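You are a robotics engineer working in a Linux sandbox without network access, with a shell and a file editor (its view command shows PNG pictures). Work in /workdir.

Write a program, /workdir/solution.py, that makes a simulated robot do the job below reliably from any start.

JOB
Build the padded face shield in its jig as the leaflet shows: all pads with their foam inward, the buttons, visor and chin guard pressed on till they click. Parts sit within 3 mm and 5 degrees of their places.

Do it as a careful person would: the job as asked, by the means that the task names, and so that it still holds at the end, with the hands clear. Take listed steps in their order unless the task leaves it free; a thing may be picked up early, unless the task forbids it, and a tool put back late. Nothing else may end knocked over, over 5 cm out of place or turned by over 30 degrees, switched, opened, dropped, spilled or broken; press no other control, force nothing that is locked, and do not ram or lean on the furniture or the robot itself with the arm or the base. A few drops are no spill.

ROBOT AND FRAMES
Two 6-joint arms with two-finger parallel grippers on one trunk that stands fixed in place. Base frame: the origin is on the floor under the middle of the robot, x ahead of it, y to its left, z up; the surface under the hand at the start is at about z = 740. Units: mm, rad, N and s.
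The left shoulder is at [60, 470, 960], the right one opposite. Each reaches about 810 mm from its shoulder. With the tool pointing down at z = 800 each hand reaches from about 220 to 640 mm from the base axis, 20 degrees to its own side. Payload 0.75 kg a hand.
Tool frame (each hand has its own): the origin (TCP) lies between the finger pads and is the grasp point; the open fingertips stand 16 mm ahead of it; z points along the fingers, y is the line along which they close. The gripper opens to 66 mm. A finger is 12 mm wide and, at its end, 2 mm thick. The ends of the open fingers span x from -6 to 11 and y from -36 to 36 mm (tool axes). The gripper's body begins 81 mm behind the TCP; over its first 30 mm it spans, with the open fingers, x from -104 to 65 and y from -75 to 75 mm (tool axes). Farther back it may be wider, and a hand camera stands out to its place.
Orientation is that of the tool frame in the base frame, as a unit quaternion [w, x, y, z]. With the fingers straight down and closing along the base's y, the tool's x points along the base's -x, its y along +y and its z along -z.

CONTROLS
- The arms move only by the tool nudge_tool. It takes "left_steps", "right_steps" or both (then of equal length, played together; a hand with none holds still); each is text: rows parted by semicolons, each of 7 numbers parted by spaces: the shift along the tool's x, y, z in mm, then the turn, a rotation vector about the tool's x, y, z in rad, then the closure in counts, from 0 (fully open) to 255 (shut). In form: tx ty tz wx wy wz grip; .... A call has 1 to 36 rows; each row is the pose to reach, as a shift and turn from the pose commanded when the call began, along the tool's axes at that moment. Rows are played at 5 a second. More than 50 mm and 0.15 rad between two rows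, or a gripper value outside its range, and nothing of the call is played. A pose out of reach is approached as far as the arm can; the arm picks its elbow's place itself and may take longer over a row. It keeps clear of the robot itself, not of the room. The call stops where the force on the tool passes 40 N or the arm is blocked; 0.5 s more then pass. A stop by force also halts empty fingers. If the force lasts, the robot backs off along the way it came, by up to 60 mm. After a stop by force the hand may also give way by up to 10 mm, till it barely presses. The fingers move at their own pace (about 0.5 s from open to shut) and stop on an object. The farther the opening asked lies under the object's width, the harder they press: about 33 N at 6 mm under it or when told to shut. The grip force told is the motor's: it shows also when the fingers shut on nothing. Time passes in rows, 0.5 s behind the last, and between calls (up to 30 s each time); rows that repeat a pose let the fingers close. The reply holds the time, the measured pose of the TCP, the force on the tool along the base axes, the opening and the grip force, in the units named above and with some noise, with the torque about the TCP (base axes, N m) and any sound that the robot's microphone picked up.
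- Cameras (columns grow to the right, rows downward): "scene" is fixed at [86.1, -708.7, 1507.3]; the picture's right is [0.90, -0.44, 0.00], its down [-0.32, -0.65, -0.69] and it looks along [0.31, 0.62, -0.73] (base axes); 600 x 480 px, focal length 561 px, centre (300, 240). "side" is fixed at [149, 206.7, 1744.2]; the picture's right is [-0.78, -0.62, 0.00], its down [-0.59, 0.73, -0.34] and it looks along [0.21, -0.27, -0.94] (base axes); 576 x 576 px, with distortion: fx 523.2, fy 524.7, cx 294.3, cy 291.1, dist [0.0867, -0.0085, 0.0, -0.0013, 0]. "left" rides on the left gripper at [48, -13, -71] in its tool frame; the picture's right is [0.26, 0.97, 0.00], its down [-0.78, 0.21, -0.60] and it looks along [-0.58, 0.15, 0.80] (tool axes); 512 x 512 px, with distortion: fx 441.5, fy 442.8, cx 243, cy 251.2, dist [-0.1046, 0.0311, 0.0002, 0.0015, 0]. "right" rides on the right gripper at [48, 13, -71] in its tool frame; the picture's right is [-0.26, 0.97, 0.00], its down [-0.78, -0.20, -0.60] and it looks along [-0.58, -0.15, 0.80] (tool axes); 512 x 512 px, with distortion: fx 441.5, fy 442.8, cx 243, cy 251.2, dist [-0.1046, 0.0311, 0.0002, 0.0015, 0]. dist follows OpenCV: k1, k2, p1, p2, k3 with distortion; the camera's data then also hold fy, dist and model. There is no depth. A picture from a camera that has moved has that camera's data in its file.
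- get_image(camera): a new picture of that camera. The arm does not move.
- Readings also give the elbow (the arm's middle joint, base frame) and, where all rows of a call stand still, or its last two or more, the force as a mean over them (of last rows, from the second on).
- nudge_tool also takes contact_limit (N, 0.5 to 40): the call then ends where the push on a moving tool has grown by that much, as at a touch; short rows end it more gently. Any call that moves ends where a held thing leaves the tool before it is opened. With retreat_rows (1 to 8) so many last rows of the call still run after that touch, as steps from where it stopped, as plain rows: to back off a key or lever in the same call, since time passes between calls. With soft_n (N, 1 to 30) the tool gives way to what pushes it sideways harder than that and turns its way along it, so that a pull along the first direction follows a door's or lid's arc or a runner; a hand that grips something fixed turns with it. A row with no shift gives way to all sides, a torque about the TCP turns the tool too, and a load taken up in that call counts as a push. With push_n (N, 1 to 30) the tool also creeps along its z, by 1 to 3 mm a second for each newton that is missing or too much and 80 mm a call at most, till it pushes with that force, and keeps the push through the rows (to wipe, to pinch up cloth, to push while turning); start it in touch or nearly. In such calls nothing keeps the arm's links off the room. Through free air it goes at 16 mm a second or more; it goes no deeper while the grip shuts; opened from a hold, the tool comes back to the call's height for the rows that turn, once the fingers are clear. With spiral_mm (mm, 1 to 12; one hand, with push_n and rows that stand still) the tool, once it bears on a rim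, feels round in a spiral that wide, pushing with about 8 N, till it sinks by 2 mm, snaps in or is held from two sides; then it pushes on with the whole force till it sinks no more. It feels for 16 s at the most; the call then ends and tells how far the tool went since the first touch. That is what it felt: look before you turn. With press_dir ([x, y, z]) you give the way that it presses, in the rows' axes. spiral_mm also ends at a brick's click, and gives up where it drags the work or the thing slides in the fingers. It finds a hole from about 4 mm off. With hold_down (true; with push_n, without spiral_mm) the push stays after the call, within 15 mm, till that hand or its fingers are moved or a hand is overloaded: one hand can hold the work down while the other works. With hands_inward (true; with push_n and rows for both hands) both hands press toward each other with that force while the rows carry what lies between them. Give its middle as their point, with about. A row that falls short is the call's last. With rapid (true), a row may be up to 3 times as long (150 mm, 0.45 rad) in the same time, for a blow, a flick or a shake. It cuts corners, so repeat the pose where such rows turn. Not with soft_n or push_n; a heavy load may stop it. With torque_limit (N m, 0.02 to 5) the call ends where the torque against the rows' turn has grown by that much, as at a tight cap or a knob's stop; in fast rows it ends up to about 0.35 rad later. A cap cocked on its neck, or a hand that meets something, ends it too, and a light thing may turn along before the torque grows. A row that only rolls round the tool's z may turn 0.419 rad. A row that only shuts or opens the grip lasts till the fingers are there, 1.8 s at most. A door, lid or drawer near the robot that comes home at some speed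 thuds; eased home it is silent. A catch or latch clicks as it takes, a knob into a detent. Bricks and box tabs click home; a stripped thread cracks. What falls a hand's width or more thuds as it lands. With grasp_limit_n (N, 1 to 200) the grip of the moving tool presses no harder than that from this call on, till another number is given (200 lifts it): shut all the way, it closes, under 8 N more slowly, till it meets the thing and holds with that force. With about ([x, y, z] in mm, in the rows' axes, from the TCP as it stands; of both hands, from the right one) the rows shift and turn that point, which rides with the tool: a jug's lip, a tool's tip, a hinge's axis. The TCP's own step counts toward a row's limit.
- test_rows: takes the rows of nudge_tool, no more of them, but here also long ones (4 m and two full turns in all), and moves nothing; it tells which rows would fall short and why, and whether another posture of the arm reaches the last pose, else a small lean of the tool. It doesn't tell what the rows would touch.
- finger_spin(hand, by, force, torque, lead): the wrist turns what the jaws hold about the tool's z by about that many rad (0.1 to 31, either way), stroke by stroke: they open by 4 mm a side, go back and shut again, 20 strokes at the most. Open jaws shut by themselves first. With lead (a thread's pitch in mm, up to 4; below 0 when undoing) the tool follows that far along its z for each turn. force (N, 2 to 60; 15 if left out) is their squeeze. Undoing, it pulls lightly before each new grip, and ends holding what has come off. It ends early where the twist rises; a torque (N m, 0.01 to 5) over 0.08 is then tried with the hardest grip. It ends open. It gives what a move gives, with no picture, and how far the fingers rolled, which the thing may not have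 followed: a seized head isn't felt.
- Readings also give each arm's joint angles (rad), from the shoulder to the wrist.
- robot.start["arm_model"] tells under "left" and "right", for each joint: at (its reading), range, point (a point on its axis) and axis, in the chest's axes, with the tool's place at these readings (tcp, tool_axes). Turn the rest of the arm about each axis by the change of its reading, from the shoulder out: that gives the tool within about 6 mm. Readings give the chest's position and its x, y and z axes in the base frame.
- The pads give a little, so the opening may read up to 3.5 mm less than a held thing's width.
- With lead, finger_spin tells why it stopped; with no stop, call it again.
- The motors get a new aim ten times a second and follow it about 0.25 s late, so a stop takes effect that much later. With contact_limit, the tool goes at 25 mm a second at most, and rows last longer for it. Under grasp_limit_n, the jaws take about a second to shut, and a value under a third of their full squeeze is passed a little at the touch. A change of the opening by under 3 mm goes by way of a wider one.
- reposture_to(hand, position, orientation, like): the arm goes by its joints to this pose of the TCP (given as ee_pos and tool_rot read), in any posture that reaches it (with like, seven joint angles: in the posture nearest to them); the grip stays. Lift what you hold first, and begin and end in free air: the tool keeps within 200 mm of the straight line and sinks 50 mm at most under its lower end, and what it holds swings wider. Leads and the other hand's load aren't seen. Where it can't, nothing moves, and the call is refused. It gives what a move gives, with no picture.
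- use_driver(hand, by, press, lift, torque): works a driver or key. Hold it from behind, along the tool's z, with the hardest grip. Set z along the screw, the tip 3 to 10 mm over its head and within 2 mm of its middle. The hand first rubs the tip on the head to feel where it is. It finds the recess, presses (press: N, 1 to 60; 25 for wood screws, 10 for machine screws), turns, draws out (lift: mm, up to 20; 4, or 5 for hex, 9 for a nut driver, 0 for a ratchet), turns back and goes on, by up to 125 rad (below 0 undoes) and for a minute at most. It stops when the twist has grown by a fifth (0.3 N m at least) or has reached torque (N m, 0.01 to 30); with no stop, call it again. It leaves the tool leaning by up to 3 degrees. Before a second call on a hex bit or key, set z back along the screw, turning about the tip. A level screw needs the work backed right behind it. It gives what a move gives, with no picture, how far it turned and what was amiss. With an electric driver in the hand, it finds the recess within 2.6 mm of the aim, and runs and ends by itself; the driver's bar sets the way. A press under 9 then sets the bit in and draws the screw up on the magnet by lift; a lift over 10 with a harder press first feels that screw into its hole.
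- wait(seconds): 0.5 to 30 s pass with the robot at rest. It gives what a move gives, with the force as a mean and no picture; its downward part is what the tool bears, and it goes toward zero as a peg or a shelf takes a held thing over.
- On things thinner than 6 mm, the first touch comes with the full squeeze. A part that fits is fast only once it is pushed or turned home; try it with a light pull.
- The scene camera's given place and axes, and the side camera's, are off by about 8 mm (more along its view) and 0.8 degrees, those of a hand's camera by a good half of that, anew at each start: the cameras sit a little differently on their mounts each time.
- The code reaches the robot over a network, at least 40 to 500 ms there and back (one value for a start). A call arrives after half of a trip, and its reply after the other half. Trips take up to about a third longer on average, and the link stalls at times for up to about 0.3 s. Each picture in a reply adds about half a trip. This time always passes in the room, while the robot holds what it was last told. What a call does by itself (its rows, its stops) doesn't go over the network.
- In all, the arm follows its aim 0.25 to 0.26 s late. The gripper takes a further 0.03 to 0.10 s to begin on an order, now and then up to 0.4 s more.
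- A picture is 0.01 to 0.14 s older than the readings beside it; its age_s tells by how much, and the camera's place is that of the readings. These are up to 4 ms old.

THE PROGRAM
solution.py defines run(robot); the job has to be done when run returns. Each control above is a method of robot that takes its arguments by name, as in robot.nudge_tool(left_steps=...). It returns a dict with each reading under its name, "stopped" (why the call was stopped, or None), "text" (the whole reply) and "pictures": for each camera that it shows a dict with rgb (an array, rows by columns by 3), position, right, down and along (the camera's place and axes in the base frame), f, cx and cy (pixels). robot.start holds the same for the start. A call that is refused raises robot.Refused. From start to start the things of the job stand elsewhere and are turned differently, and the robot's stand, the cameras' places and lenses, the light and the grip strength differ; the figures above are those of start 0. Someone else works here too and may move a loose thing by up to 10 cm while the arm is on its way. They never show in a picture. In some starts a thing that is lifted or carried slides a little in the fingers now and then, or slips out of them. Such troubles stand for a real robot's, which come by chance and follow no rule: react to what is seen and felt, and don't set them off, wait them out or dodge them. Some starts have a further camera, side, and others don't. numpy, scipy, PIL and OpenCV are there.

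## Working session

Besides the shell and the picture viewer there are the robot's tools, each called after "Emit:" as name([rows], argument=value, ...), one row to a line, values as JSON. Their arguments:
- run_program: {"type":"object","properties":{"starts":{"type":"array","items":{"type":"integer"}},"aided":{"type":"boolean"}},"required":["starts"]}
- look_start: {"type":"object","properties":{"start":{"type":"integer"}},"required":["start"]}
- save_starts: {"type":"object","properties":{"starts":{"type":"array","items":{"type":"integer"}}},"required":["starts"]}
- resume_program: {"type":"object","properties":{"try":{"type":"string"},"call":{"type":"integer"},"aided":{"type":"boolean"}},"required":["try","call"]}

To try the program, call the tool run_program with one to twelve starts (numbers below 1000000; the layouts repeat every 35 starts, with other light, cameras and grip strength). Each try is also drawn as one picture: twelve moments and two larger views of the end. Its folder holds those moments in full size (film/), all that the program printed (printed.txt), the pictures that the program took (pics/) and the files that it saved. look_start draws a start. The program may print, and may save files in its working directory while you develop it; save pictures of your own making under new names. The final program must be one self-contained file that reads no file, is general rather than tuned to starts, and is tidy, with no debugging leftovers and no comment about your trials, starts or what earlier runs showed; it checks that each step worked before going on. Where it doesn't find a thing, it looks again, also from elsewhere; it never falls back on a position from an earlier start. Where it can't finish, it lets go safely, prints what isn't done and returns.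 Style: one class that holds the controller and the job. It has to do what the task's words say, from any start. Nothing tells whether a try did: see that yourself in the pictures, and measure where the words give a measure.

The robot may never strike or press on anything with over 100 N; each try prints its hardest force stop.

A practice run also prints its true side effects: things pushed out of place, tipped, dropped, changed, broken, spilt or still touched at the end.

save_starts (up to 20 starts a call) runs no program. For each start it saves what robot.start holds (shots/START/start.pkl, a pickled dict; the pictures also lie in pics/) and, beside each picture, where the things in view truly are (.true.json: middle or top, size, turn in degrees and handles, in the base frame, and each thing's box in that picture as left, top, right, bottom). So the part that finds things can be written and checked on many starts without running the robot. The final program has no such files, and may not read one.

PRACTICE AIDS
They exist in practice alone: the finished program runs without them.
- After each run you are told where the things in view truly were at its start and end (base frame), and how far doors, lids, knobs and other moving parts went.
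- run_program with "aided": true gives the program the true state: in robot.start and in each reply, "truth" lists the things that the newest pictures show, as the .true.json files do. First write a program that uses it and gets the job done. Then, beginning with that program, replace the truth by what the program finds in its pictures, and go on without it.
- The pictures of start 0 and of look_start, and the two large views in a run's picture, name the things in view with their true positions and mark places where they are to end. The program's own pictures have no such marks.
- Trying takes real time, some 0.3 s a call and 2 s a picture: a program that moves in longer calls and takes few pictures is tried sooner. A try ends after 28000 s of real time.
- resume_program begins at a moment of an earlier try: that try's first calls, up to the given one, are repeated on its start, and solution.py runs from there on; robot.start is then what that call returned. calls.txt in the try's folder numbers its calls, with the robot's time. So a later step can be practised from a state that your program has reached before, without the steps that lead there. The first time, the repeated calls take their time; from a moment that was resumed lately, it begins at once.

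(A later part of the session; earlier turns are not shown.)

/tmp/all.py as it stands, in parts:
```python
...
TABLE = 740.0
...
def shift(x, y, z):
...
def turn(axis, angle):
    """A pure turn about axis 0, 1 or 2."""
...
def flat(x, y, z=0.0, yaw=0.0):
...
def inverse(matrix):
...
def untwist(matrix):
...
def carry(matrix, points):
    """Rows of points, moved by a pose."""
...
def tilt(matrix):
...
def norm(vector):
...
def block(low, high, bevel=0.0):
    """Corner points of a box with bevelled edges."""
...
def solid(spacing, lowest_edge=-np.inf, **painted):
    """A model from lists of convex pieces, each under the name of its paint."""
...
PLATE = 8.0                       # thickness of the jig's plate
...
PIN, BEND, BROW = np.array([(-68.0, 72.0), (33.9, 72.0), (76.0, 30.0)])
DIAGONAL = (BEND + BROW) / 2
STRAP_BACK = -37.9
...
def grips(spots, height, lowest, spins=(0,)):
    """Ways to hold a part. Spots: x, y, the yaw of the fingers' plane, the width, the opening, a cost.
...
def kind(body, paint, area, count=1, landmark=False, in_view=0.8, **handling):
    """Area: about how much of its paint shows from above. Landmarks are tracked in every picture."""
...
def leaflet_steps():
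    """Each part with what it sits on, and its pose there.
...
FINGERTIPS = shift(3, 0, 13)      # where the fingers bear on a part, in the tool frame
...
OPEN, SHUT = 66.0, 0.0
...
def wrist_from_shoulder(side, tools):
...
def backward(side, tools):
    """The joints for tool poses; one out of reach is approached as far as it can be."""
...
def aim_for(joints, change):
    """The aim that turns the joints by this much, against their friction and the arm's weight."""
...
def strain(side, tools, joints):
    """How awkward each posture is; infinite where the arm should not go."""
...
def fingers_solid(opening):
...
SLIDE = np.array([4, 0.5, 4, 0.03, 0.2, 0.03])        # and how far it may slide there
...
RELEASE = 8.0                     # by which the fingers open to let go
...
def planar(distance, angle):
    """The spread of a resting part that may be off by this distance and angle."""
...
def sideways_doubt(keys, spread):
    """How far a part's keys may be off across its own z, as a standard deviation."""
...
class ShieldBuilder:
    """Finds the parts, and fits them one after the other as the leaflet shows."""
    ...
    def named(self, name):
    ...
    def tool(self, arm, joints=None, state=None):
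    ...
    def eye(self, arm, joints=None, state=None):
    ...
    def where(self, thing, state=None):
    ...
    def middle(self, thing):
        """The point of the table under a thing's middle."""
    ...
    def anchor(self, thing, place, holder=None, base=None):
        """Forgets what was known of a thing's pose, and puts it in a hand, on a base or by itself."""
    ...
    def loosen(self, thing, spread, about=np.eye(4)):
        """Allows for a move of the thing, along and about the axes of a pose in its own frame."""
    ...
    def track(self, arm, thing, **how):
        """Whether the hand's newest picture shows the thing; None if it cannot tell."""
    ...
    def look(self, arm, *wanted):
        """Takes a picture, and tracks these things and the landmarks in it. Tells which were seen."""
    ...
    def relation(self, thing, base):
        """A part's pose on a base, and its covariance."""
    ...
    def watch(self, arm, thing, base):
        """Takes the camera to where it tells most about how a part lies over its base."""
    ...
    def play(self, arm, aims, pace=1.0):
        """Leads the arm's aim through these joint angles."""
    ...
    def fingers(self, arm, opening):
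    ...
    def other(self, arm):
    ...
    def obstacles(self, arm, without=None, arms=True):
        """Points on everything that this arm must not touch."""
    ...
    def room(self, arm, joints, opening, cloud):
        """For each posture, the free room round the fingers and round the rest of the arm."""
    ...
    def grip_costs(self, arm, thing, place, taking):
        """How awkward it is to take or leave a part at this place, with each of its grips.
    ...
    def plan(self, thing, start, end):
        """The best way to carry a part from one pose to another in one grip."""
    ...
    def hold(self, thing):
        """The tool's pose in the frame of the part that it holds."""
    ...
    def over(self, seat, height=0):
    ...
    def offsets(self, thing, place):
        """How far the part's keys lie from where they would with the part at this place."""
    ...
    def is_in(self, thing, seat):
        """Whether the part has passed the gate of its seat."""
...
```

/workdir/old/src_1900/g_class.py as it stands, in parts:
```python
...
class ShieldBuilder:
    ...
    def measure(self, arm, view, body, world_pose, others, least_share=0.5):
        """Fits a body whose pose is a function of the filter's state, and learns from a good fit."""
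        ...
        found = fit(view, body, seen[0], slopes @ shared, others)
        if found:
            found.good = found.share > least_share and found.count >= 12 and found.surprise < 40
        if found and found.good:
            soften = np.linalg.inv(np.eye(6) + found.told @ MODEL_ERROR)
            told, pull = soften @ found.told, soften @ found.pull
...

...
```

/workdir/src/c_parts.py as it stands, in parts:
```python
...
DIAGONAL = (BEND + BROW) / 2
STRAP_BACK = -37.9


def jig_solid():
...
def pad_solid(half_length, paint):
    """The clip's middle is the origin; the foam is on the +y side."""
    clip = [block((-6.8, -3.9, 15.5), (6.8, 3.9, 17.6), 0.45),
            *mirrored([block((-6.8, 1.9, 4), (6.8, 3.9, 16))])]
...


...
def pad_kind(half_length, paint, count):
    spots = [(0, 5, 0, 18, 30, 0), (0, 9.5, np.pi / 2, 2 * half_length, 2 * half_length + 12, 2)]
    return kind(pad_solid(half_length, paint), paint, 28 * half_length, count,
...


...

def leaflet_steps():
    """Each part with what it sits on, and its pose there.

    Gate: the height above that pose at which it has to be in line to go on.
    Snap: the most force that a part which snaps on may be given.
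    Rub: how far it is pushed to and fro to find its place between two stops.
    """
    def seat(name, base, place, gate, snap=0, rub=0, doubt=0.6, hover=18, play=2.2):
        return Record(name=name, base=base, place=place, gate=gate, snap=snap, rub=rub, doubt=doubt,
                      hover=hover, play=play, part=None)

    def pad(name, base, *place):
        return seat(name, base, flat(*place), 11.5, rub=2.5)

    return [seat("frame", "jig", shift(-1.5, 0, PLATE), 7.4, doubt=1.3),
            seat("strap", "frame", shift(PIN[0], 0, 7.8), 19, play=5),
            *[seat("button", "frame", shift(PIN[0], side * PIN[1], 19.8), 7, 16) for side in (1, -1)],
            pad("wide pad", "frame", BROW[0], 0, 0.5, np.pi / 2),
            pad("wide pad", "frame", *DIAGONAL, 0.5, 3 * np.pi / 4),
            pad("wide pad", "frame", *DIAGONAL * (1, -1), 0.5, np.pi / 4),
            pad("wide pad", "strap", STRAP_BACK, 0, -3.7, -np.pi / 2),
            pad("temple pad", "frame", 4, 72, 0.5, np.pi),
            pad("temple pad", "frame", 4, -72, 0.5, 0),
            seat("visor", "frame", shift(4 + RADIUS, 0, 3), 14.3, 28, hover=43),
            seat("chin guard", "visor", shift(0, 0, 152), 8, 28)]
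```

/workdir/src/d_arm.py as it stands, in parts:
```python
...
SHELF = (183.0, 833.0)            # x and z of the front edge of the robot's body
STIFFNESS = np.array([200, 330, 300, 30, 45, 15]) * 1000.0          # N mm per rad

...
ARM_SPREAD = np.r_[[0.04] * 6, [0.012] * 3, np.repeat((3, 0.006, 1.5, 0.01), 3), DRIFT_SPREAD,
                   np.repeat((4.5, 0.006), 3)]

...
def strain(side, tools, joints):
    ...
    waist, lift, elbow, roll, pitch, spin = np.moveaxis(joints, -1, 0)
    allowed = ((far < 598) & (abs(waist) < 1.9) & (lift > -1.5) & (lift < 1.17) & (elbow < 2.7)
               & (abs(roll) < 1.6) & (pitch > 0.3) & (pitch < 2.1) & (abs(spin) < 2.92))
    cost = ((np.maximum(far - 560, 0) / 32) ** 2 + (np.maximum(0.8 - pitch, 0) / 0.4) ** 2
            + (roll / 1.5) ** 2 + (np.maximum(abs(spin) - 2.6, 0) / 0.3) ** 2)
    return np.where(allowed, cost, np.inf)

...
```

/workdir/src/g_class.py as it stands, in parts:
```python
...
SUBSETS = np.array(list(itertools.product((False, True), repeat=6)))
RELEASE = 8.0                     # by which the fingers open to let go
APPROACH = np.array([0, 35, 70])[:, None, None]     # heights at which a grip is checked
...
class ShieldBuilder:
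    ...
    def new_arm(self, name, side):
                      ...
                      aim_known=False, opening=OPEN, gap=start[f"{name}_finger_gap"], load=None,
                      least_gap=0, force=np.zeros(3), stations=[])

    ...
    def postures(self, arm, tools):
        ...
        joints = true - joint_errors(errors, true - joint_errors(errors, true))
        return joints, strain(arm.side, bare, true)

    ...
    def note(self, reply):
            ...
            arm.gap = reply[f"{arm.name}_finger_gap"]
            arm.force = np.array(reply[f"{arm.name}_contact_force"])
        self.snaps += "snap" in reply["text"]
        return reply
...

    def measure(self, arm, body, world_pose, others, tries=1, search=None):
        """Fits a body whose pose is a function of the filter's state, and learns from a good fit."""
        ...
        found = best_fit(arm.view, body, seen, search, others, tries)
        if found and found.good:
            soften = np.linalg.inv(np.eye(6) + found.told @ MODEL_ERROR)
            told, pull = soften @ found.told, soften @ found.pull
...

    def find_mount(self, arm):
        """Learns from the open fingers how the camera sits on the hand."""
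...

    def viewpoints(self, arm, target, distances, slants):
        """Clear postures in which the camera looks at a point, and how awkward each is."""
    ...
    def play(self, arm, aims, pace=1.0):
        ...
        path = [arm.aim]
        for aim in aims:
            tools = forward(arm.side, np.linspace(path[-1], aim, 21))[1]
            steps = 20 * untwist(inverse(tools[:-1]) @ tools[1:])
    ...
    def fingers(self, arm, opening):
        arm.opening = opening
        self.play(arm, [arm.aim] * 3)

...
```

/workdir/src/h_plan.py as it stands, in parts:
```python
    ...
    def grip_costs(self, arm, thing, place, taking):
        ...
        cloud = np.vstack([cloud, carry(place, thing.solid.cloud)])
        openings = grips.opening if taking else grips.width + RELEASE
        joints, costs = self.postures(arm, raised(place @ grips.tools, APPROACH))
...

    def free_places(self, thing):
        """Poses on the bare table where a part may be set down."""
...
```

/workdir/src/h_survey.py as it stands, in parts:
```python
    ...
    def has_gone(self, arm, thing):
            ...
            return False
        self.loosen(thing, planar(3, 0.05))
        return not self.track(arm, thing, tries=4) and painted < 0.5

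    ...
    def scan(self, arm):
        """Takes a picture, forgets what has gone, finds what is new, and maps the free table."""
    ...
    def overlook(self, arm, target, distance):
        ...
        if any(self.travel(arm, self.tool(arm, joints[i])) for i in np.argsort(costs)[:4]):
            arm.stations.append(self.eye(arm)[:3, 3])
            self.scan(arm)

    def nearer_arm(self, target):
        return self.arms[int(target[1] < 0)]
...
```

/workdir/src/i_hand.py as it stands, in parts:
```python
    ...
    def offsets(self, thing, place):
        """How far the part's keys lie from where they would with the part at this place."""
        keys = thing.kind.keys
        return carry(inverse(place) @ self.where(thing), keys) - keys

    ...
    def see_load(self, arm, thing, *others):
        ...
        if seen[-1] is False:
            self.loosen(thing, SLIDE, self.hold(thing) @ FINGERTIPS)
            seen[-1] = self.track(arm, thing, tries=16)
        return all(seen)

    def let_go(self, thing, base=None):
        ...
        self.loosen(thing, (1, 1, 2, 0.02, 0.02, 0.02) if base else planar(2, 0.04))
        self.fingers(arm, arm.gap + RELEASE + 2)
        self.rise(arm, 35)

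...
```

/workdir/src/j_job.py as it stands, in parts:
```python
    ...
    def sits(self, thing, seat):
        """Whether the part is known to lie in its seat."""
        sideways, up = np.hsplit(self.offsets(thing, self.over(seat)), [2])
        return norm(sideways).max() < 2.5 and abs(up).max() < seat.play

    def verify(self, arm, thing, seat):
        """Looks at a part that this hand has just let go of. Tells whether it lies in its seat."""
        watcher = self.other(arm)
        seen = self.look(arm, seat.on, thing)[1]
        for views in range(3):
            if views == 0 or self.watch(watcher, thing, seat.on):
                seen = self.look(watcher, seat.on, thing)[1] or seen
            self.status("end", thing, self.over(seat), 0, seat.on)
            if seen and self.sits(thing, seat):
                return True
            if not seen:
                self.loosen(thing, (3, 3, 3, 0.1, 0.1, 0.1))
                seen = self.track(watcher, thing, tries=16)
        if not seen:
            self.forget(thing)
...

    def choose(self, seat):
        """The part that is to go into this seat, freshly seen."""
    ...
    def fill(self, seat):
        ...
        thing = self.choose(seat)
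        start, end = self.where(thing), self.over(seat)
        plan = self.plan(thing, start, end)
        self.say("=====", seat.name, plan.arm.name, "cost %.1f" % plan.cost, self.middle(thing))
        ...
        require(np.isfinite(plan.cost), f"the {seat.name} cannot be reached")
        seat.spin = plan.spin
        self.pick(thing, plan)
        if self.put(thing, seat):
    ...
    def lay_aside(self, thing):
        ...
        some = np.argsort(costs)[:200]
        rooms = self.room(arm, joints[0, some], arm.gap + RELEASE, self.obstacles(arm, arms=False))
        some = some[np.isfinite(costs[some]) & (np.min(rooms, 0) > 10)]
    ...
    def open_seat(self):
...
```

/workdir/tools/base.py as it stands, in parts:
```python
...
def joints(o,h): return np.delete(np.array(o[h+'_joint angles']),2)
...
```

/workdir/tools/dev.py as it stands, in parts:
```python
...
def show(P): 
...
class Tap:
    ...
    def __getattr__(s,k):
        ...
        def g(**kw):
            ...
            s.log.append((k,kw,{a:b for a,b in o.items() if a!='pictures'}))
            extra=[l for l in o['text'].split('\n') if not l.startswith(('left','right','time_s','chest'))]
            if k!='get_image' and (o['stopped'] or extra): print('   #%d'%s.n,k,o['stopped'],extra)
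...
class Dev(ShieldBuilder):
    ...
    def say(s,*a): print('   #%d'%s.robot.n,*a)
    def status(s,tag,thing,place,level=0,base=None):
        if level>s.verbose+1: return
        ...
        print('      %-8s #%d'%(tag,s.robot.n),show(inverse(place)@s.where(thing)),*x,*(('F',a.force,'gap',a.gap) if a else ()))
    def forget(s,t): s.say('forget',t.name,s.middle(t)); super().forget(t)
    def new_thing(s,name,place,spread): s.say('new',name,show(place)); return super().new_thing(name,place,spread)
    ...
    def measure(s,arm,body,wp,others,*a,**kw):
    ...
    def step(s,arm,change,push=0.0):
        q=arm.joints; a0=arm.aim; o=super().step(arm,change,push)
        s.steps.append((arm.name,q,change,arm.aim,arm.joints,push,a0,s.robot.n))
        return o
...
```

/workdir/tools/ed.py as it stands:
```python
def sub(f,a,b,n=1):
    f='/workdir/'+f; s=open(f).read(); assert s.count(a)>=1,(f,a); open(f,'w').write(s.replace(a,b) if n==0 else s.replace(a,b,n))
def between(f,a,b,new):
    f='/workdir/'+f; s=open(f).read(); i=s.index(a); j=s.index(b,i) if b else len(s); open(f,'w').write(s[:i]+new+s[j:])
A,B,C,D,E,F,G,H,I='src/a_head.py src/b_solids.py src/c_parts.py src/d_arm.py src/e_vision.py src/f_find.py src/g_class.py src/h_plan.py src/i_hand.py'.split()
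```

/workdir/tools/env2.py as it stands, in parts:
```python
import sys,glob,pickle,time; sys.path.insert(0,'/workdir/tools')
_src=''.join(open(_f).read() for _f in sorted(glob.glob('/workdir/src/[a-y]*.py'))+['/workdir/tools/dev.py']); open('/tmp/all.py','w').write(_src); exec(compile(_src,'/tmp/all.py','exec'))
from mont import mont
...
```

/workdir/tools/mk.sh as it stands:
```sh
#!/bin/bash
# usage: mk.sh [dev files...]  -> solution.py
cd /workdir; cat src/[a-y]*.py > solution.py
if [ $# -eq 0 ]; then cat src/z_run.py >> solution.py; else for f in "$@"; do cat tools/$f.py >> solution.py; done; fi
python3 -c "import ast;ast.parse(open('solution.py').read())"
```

View /workdir/v/a.png

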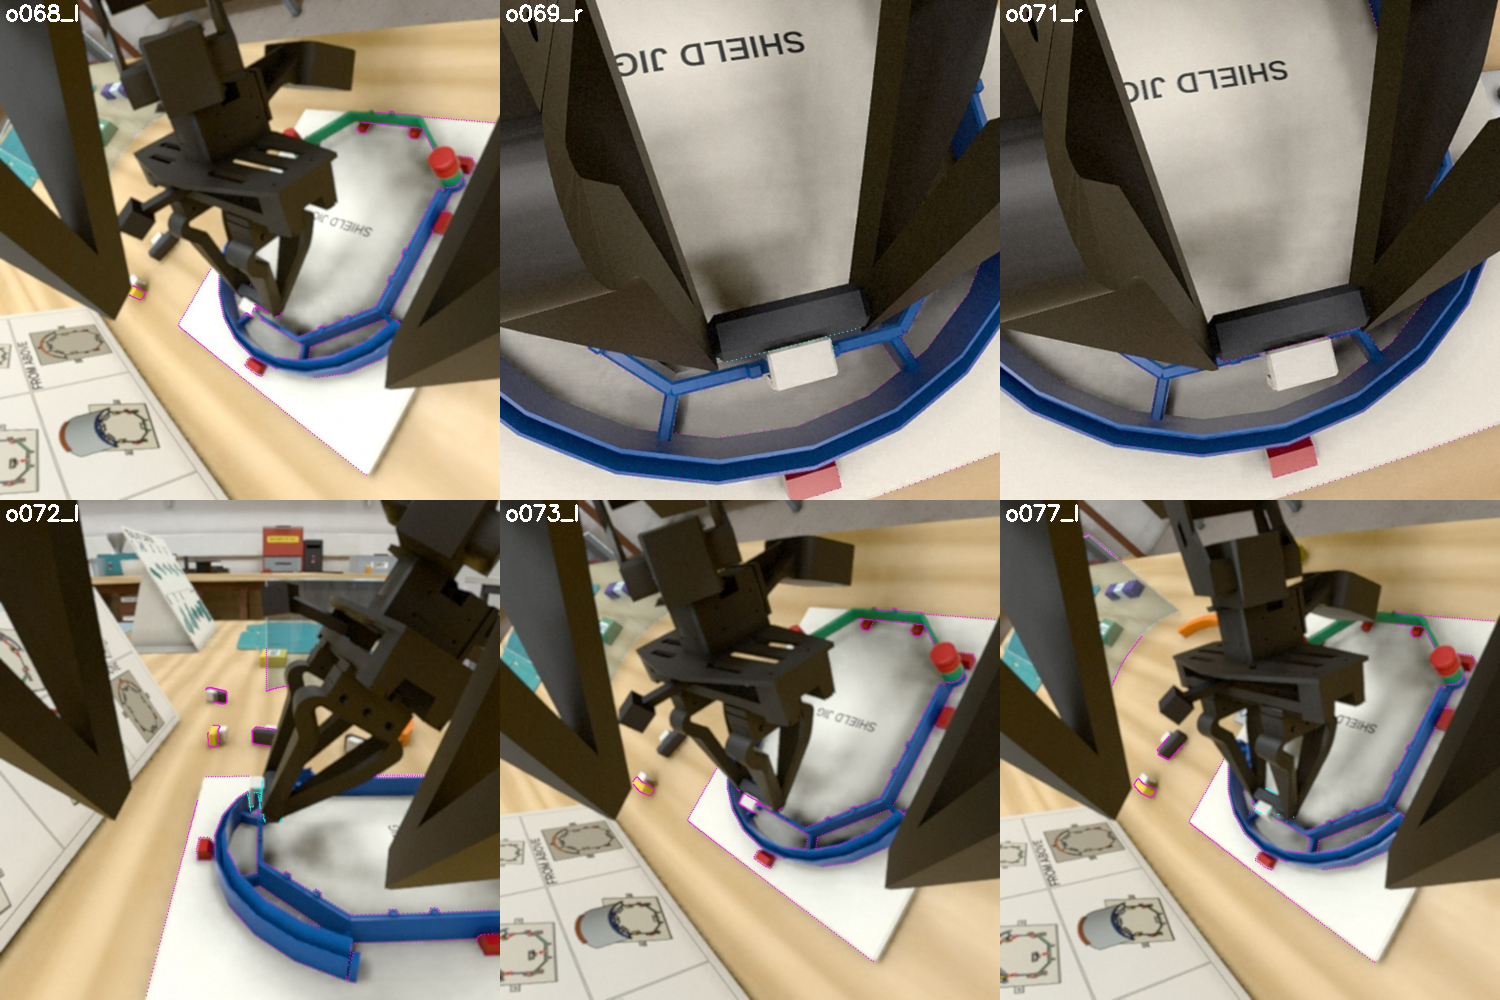

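```bash
cd /workdir; cat > /tmp/e.py <<'E'
exec(open('/workdir/tools/ed.py').read()); S='src/h_survey.py'; J='src/j_job.py'
import re
# drop the dev hooks from the sources
for f in (I,J):
    s=open('/workdir/'+f).read(); s=re.sub(r'\n +self\.(say|status)\(.*','',s); open('/workdir/'+f,'w').write(s)
# pads
sub(C,'block((-6.8, -3.9, 15.5), (6.8, 3.9, 17.6), 0.45)','block((-6.8, -3.9, CLIP_ROOF), (6.8, 3.9, 17.6), 0.45)')
sub(C,'STRAP_BACK = -37.9\n','STRAP_BACK = -37.9\nCLIP_ROOF = 13.9                  # the height in a pad at which it rests on the band\n')
sub(C,'(0, 9.5, np.pi / 2, 2 * half_length','(0, 11.5, np.pi / 2, 2 * half_length')
between(C,'def leaflet_steps','            seat("visor"','''def leaflet_steps():
    """Each part with what it sits on, and its pose there.

    Gate: the height above that pose at which it has to be in line to go on.
    Snap: the most force that a part which snaps on may be given.
    Rub: how far it is pushed to and fro to find its place between two stops.
    Cants: poses from which it falls into place when it is let go; they lengthen the arm's reach.
    """
    def seat(name, base, place, gate, snap=0, rub=0, doubt=0.6, hover=18, play=2.2, cants=()):
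        return Record(name=name, base=base, place=place, gate=gate, snap=snap, rub=rub, doubt=doubt,
                      hover=hover, play=play, cants=[np.eye(4), *cants], part=None)

    def pad(name, base, band, middle, yaw):
        corners = {end: shift(6.8 * end, 0, CLIP_ROOF) for end in (-1, 1)}
        cants = [corner @ turn(1, end * angle) @ inverse(corner)
                 for end, corner in corners.items() for angle in (0.08, 0.16, 0.24)]
        return seat(name, base, flat(*middle, band - CLIP_ROOF, yaw), 9.9, rub=2.5, cants=cants)

    return [seat("frame", "jig", shift(-1.5, 0, PLATE), 7.4, doubt=1.3),
            seat("strap", "frame", shift(PIN[0], 0, 7.8), 19, play=5),
            *[seat("button", "frame", shift(PIN[0], side * PIN[1], 19.8), 7, 16) for side in (1, -1)],
            pad("wide pad", "frame", 16, (BROW[0], 0), np.pi / 2),
            pad("wide pad", "frame", 16, DIAGONAL, 3 * np.pi / 4),
            pad("wide pad", "frame", 16, DIAGONAL * (1, -1), np.pi / 4),
            pad("wide pad", "strap", 11.8, (STRAP_BACK, 0), -np.pi / 2),
            pad("temple pad", "frame", 16, (4, 72), np.pi),
            pad("temple pad", "frame", 16, (4, -72), 0),
''')
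# mount
sub(D,'np.repeat((4.5, 0.006), 3)]','3.2, 3.2, 6.5, [0.005] * 3]')
sub(D,'STIFFNESS = ','JOINT_LIMITS = np.array([3.05, 1.22, 2.9, 3.05, 2.19, 3.05])\nSTIFFNESS = ')
sub(G,'''        for aim in aims:
            tools''','''        for aim in np.clip(aims, -JOINT_LIMITS, JOINT_LIMITS):
            tools''')
sub(G,'''    def measure(self, arm, body, world_pose, others, tries=1, search=None):''','''    def measure(self, arm, body, world_pose, others, tries=1, search=None, share=0.0):''')
sub(G,'''        if found and found.good:
            soften''','''        if found:
            found.good = found.good and found.share > share
        if found and found.good:
            soften''')
between(G,'    def find_mount','    def viewpoints','''    def refind(self, arm, thing, spread, about=np.eye(4)):
        """Searches the picture for a thing that may have moved. What was known holds if that fails."""
        before = self.spread.copy()
        self.loosen(thing, spread, about)
        found = self.track(arm, thing, tries=16, share=0.75)
        self.spread = self.spread if found else before
        return found

    def find_mount(self, arm):
        """Learns from the open fingers how the camera sits on the hand."""
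        found = self.measure(arm, fingers_solid(OPEN), lambda state: self.tool(arm, state=state), [],
                             tries=24, share=0.85)
        arm.mounted = bool(found and found.good)

''')
sub(G,'least_gap=0, force=np.zeros(3), stations=[])','least_gap=0, mounted=False, stations=[])')
sub(G,'''            arm.force = np.array(reply[f"{arm.name}_contact_force"])\n''','')
sub(G,'self.play(arm, [arm.aim] * 3)','self.play(arm, [aim_for(arm.joints, 0)] * 3)')
sub(G,"RELEASE = 8.0                     # by which the fingers open to let go","RELEASES = np.array([6.0, 8.0, 10.0])                 # by which the fingers may open to let go")
sub(H,'grips.width + RELEASE','grips.width + RELEASES[0] - 1')
sub(J,'arm.gap + RELEASE,','arm.gap + RELEASES[1],')
sub(S,'''        self.loosen(thing, planar(3, 0.05))
        return not self.track(arm, thing, tries=4) and painted < 0.5''','''        return not self.refind(arm, thing, planar(3, 0.05)) and painted < 0.5''')
sub(S,'''            arm.stations.append(self.eye(arm)[:3, 3])
            self.scan(arm)''','''            arm.stations.append(self.eye(arm)[:3, 3])
            self.scan(arm)
            if not arm.mounted:
                self.find_mount(arm)''')
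sub(I,'''            self.loosen(thing, SLIDE, self.hold(thing) @ FINGERTIPS)
            seen[-1] = self.track(arm, thing, tries=16)
''','''            seen[-1] = self.refind(arm, thing, SLIDE, self.hold(thing) @ FINGERTIPS)
''')
sub(I,'''        self.fingers(arm, arm.gap + RELEASE + 2)
''','''        cloud = self.obstacles(arm, arms=False)
        self.fingers(arm, max(arm.gap + RELEASES, key=lambda opening: (
            self.room(arm, arm.joints[None], opening, cloud)[0][0] + 0.2 * opening)))
''')
sub(I,'''        keys = thing.kind.keys
        return carry(inverse(place) @ self.where(thing), keys) - keys''','''        return carry(self.where(thing), thing.kind.keys) - carry(place, thing.kind.keys)''')
sub(H,'''    def free_places''','''    def best_cant(self, thing, seat):
        """The least cant with which a hand can put the part in its seat at ease."""
        def cost(cant):
            place = self.where(seat.on) @ seat.place @ cant
            return 25 * tilt(cant) + min(self.grip_costs(arm, thing, place, False)[0].min()
                                         for arm in self.arms)

        return min(seat.cants, key=cost)

    def free_places''')
between(J,'    def verify','    def choose','''    def verify(self, arm, thing, seat):
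        """Looks at a part that this hand has just let go of. Tells whether it lies in its seat."""
        seen = 0
        for view, watcher in enumerate((arm, self.other(arm), arm, arm, self.other(arm))):
            if view < 2 or self.watch(watcher, thing, seat.on):
                seen += bool(self.look(watcher, seat.on, thing)[1]
                             or self.refind(watcher, thing, (3, 3, 3, 0.1, 0.1, 0.1)))
            if view and seen > 1 and self.sits(thing, seat):
                return True
        if not seen:
            self.forget(thing)
        return False

''')
sub(J,'''        start, end = self.where(thing), self.over(seat)
''','''        seat.spin = self.best_cant(thing, seat)
        start, end = self.where(thing), self.over(seat)
''')
sub(J,"        seat.spin = plan.spin\n","        seat.spin = seat.spin @ plan.spin\n")
sub(J,"self.offsets(thing, self.over(seat)), [2])","self.offsets(thing, self.where(seat.on) @ seat.place), [2])")
E
python3 /tmp/e.py; python3 - <<'E'
s=open('/workdir/tools/dev.py').read()
i=s.index("    def status(s"); j=s.index("    def forget(s")
s=s[:i]+'''    def status(s,tag,thing,seat=None):
        seat=seat or s.open_seat()
        if not (seat and hasattr(seat,'on') and thing in s.things): return
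        a=thing.holder; sp=s.relation(thing,seat.on)[1]
        F=[o for k,kw,o in s.robot.log[-4:] if k!='get_image']
        print('      %-8s #%d'%(tag,s.robot.n),show(inverse(s.over(seat))@s.where(thing)),'doubt %.2f sdz %.1f'%(sideways_doubt(thing.kind.keys,sp),sp[2,2]**.5),*(('F',np.array(F[-1][a.name+'_contact_force']),'gap',a.gap) if a and F else ()))
    def pick(s,thing,plan):
        seat=s.open_seat(); lean=np.degrees(np.pi-tilt(plan.held))
        s.say('=====',thing.name,plan.arm.name,'cost %.1f'%plan.cost,'w',plan.width,'lean %.0f'%lean,'cant %.0f'%np.degrees(tilt(seat.spin)),s.middle(thing).round())
        P=s.where(thing); super().pick(thing,plan)
        s.say('picked',untwist(inverse(plan.held)@s.hold(thing))[:3].round(1),'gap',plan.arm.gap)
    def stopover(s,thing,end):
        c,p=super().stopover(thing,end); s.say('stopover %.1f'%c,p is not None and p[:2,3].round()); return c,p
    def line_up(s,thing,seat):
        s.status('lineup',thing)
        try: super().line_up(thing,seat)
        finally: s.status('hover',thing)
    def lower(s,thing,place,floor,most):
        s.status('gate',thing); super().lower(thing,place,floor,most)
        if floor>0 and not s.is_in(thing,s.open_seat()): s.status('stuck',thing)
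    def let_go(s,thing,base=None):
        if base: s.status('pressed',thing)
        super().let_go(thing,base)
    def verify(s,arm,thing,seat):
        n=s.np; ok=super().verify(arm,thing,seat); s.status('end%d'%(s.np-n),thing); return ok
    def refind(s,arm,thing,*a):
        P=s.where(thing); f=super().refind(arm,thing,*a); s.say('refind',thing.name,arm.name,f,show(inverse(P)@s.where(thing)) if f else ''); return f
'''+s[j:]
s=s.replace("        s.steps.append(","        if arm.load and s.verbose: s.status('push %d'%push,arm.load)\n        s.steps.append(")
s=s.replace("l.startswith(('left','right','time_s','chest'))","l.startswith(('left','right','time_s','chest','stops so far'))")
open('/workdir/tools/dev.py','w').write(s)
E
cat > tools/reach.py <<'E'
exec(open('/workdir/tools/env3.py').read())
for jx,jy in [(362,130),(412,-20),(412,30),(412,80),(462,-70),(462,-20),(462,30),(512,-70),(512,-20),(512,80),(562,30)]:
    class R0: Refused=Exception; start=geo.start(0)
    b=ShieldBuilder(R0); b.new_thing('jig',flat(jx,jy,TABLE),planar(1,.01)); out=''
    vis=b.new_thing('visor',flat(600,-600,TABLE),planar(1,.01))
    for seat in b.seats:
        seat.on=b.named(seat.base)[0]; t=vis if seat.name=='visor' else b.new_thing(seat.name,flat(0,0,0),planar(1,.01))
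        seat.spin=b.best_cant(t,seat)
        cs=[b.grip_costs(a,t,b.over(seat),False)[0] for a in b.arms]; k=int(cs[1].min()<cs[0].min()); g=cs[k].argmin()
        out+=' %s%4.1f%s%s'%('LR'[k],cs[k].min(),'*' if t.kind.grips.width[g]>20 else ' ','c%d'%round(tilt(seat.spin)/0.08) if tilt(seat.spin)>.01 else '  ')
        b.anchor(t,seat.place,base=seat.on)
    print('%d %4d'%(jx,jy),out)
E
python3 tools/reach.py
```

```text
362  130  L 1.0    L 1.7    L 1.0    L 1.0    L 1.0    L 1.0    L 1.0    L 2.0*   L 1.0    L 1.0    L 1.1    L 1.0   
412  -20  R 1.1    R 1.0    L 1.0    R 1.0    R 1.3    L 1.1    R 1.1    L 1.0    L 1.0    R 1.0    R 1.6    R 1.5   
412   30  L 1.1    L 1.0    L 1.0    R 1.0    L 1.3    L 1.1    R 1.1    L 1.0    L 1.0    R 1.0    L 1.7    L 1.5   
412   80  L 1.0    L 1.0    L 1.0    L 1.0    L 1.1    L 1.0    R 1.5    L 1.0    L 1.0    L 1.1    L 1.4    L 1.4   
462  -70  R 1.1    R 1.0    L 1.0    R 1.0    R 1.5    L 1.6    R 1.1    R 1.0    R 1.4    R 1.0    R 1.9    R 1.7   
462  -20  R 1.2    R 1.0    L 1.0    R 1.0    R 2.3    L 1.2    R 1.1    R 1.0    L 1.1    R 1.0    R 2.2    R 2.0   
462   30  L 1.2    L 1.0    L 1.0    R 1.0    L 2.0    L 1.1    R 1.3    L 1.0    L 1.0    R 1.1    L 2.2    L 1.9   
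512  -70  R 1.3    R 1.0    L 1.1    R 1.0    R 2.7*   L 2.5    R 1.2    R 1.0    R 2.4    R 1.1    R 2.5    R 2.1   
512  -20  R 1.5    R 1.1    L 1.0    R 1.0    R 4.2*c1 L 1.6    R 1.5    R 1.1    L 1.4    R 1.1    R 2.8    R 2.5   
512   80  L 1.2    L 1.0    L 1.0    L 1.1    L 2.7*   L 1.1    L 3.1*   L 1.0    L 1.0    L 2.0    L 2.5    L 2.1   
562   30  L 1.8    L 1.2    L 1.0    R 1.2    L inf    L 2.0    R 3.8    L 1.1    L 1.4    R 2.6    L 3.7    L 2.9   
```

```bash
cd /workdir; cat > /tmp/a.py <<'E'
exec(open('/workdir/tools/env3.py').read())
class R0: Refused=Exception; start=geo.start(0)
b=ShieldBuilder(R0); b.new_thing('jig',flat(562,30,TABLE),planar(1,.01)); vis=b.new_thing('visor',flat(600,-600,TABLE),planar(1,.01))
for seat in b.seats[:4]:
    seat.on=b.named(seat.base)[0]; t=b.new_thing(seat.name,flat(0,0,0),planar(1,.01)); b.anchor(t,seat.place,base=seat.on)
seat=b.seats[4]; seat.on=b.named('frame')[0]; t=b.new_thing(seat.name,flat(0,0,0),planar(1,.01)); arm=b.arms[0]
for ang in (0.16,0.24,0.32,0.4):
  for end in (1,-1):
    corner=shift(6.8*end,0,CLIP_ROOF); P=b.where(seat.on)@seat.place@corner@turn(1,end*ang)@inverse(corner)
    g=t.kind.grips; tools=P@g.tools[0]; q=backward(-1,tools); far=norm(wrist_from_shoulder(-1,tools))
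    cloud=np.vstack([b.obstacles(arm,without=t,arms=False),carry(P,t.solid.cloud)])
    for k in (44,45,46):
        if far[k]<600: print(ang,end,k,'far %.0f'%far[k],q[k],np.ravel(b.room(arm,q[k][None],41,cloud)))
E
python3 /tmp/a.py
```

```text
0.16 1 44 far 585 [ 0.8   1.22  0.72 -0.89  0.65 -1.69] [ 2.29 -7.44]
0.16 1 45 far 587 [ 0.8   1.22  0.7  -0.87  0.66  1.42] [2.29 5.39]
0.16 1 46 far 596 [ 0.77  1.26  0.56 -0.59  0.76  1.15] [ 2.29 11.99]
0.24 1 44 far 578 [ 0.79  1.18  0.81 -0.93  0.56 -1.58] [ 2.29 -9.28]
0.24 1 45 far 579 [ 0.78  1.18  0.79 -0.91  0.57  1.53] [2.29 1.51]
0.24 1 46 far 588 [ 0.76  1.2   0.69 -0.59  0.64  1.22] [2.29 8.54]
0.32 1 44 far 571 [ 0.78  1.15  0.88 -0.99  0.48 -1.46] [  2.29 -10.93]
0.32 1 45 far 572 [ 0.77  1.15  0.87 -0.96  0.48  1.65] [ 2.29 -2.37]
0.32 1 46 far 580 [ 0.74  1.16  0.79 -0.59  0.53  1.28] [2.29 5.01]
0.4 1 44 far 564 [ 0.76  1.13  0.95 -1.08  0.39 -1.31] [  2.29 -12.39]
0.4 1 45 far 565 [ 0.76  1.13  0.94 -1.05  0.39  1.79] [ 2.29 -5.72]
0.4 1 46 far 572 [ 0.73  1.13  0.87 -0.6   0.42  1.34] [2.29 1.28]
```

```bash
cd /workdir; cat > /tmp/e.py <<'E'
exec(open('/workdir/tools/ed.py').read()); S='src/h_survey.py'; J='src/j_job.py'
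sub(D,'(lift < 1.17)','(lift < 1.215)')
sub(D,'''            + (roll / 1.5) ** 2 + (np.maximum(abs(spin) - 2.6, 0) / 0.3) ** 2)''','''            + (np.maximum(lift - 1.13, 0) / 0.035) ** 2 + (roll / 1.5) ** 2
            + (np.maximum(abs(spin) - 2.6, 0) / 0.3) ** 2)''')
sub(G,'strain(arm.side, bare, true)','strain(arm.side, bare, joints)')
sub(C,'(0.08, 0.16, 0.24)','(0.09, 0.18, 0.27)')
E
python3 /tmp/e.py; python3 tools/reach.py | tail -4; tools/mk.sh dev x11
```

```text
512  -70  R 1.3    R 1.0    L 1.1    R 1.0    R 2.7*   L 3.0    R 1.2    R 1.0    R 2.4    R 1.1    R 2.5    R 2.1   
512  -20  R 1.5    R 1.1    L 1.0    R 1.0    R 6.0*   L 1.6    R 1.5    R 1.1    L 1.4    R 1.1    R 2.8    R 2.5   
512   80  L 1.2    L 1.0    L 1.0    L 1.1    L 2.7*   L 1.1    L 3.1*   L 1.0    L 1.0    L 2.0    L 2.5    L 2.1   
562   30  L 1.8    L 1.2    L 1.0    R 1.2    L 8.9*c3 L 2.0    R 3.8    L 1.1    L 1.4    R 2.6    L 3.7    L 2.9   
```

```bash
cd /workdir; sed -i 's/return 25 \* tilt(cant)/return 15 * tilt(cant)/' src/h_plan.py; tools/mk.sh dev x11
```

```text
(no output)
```

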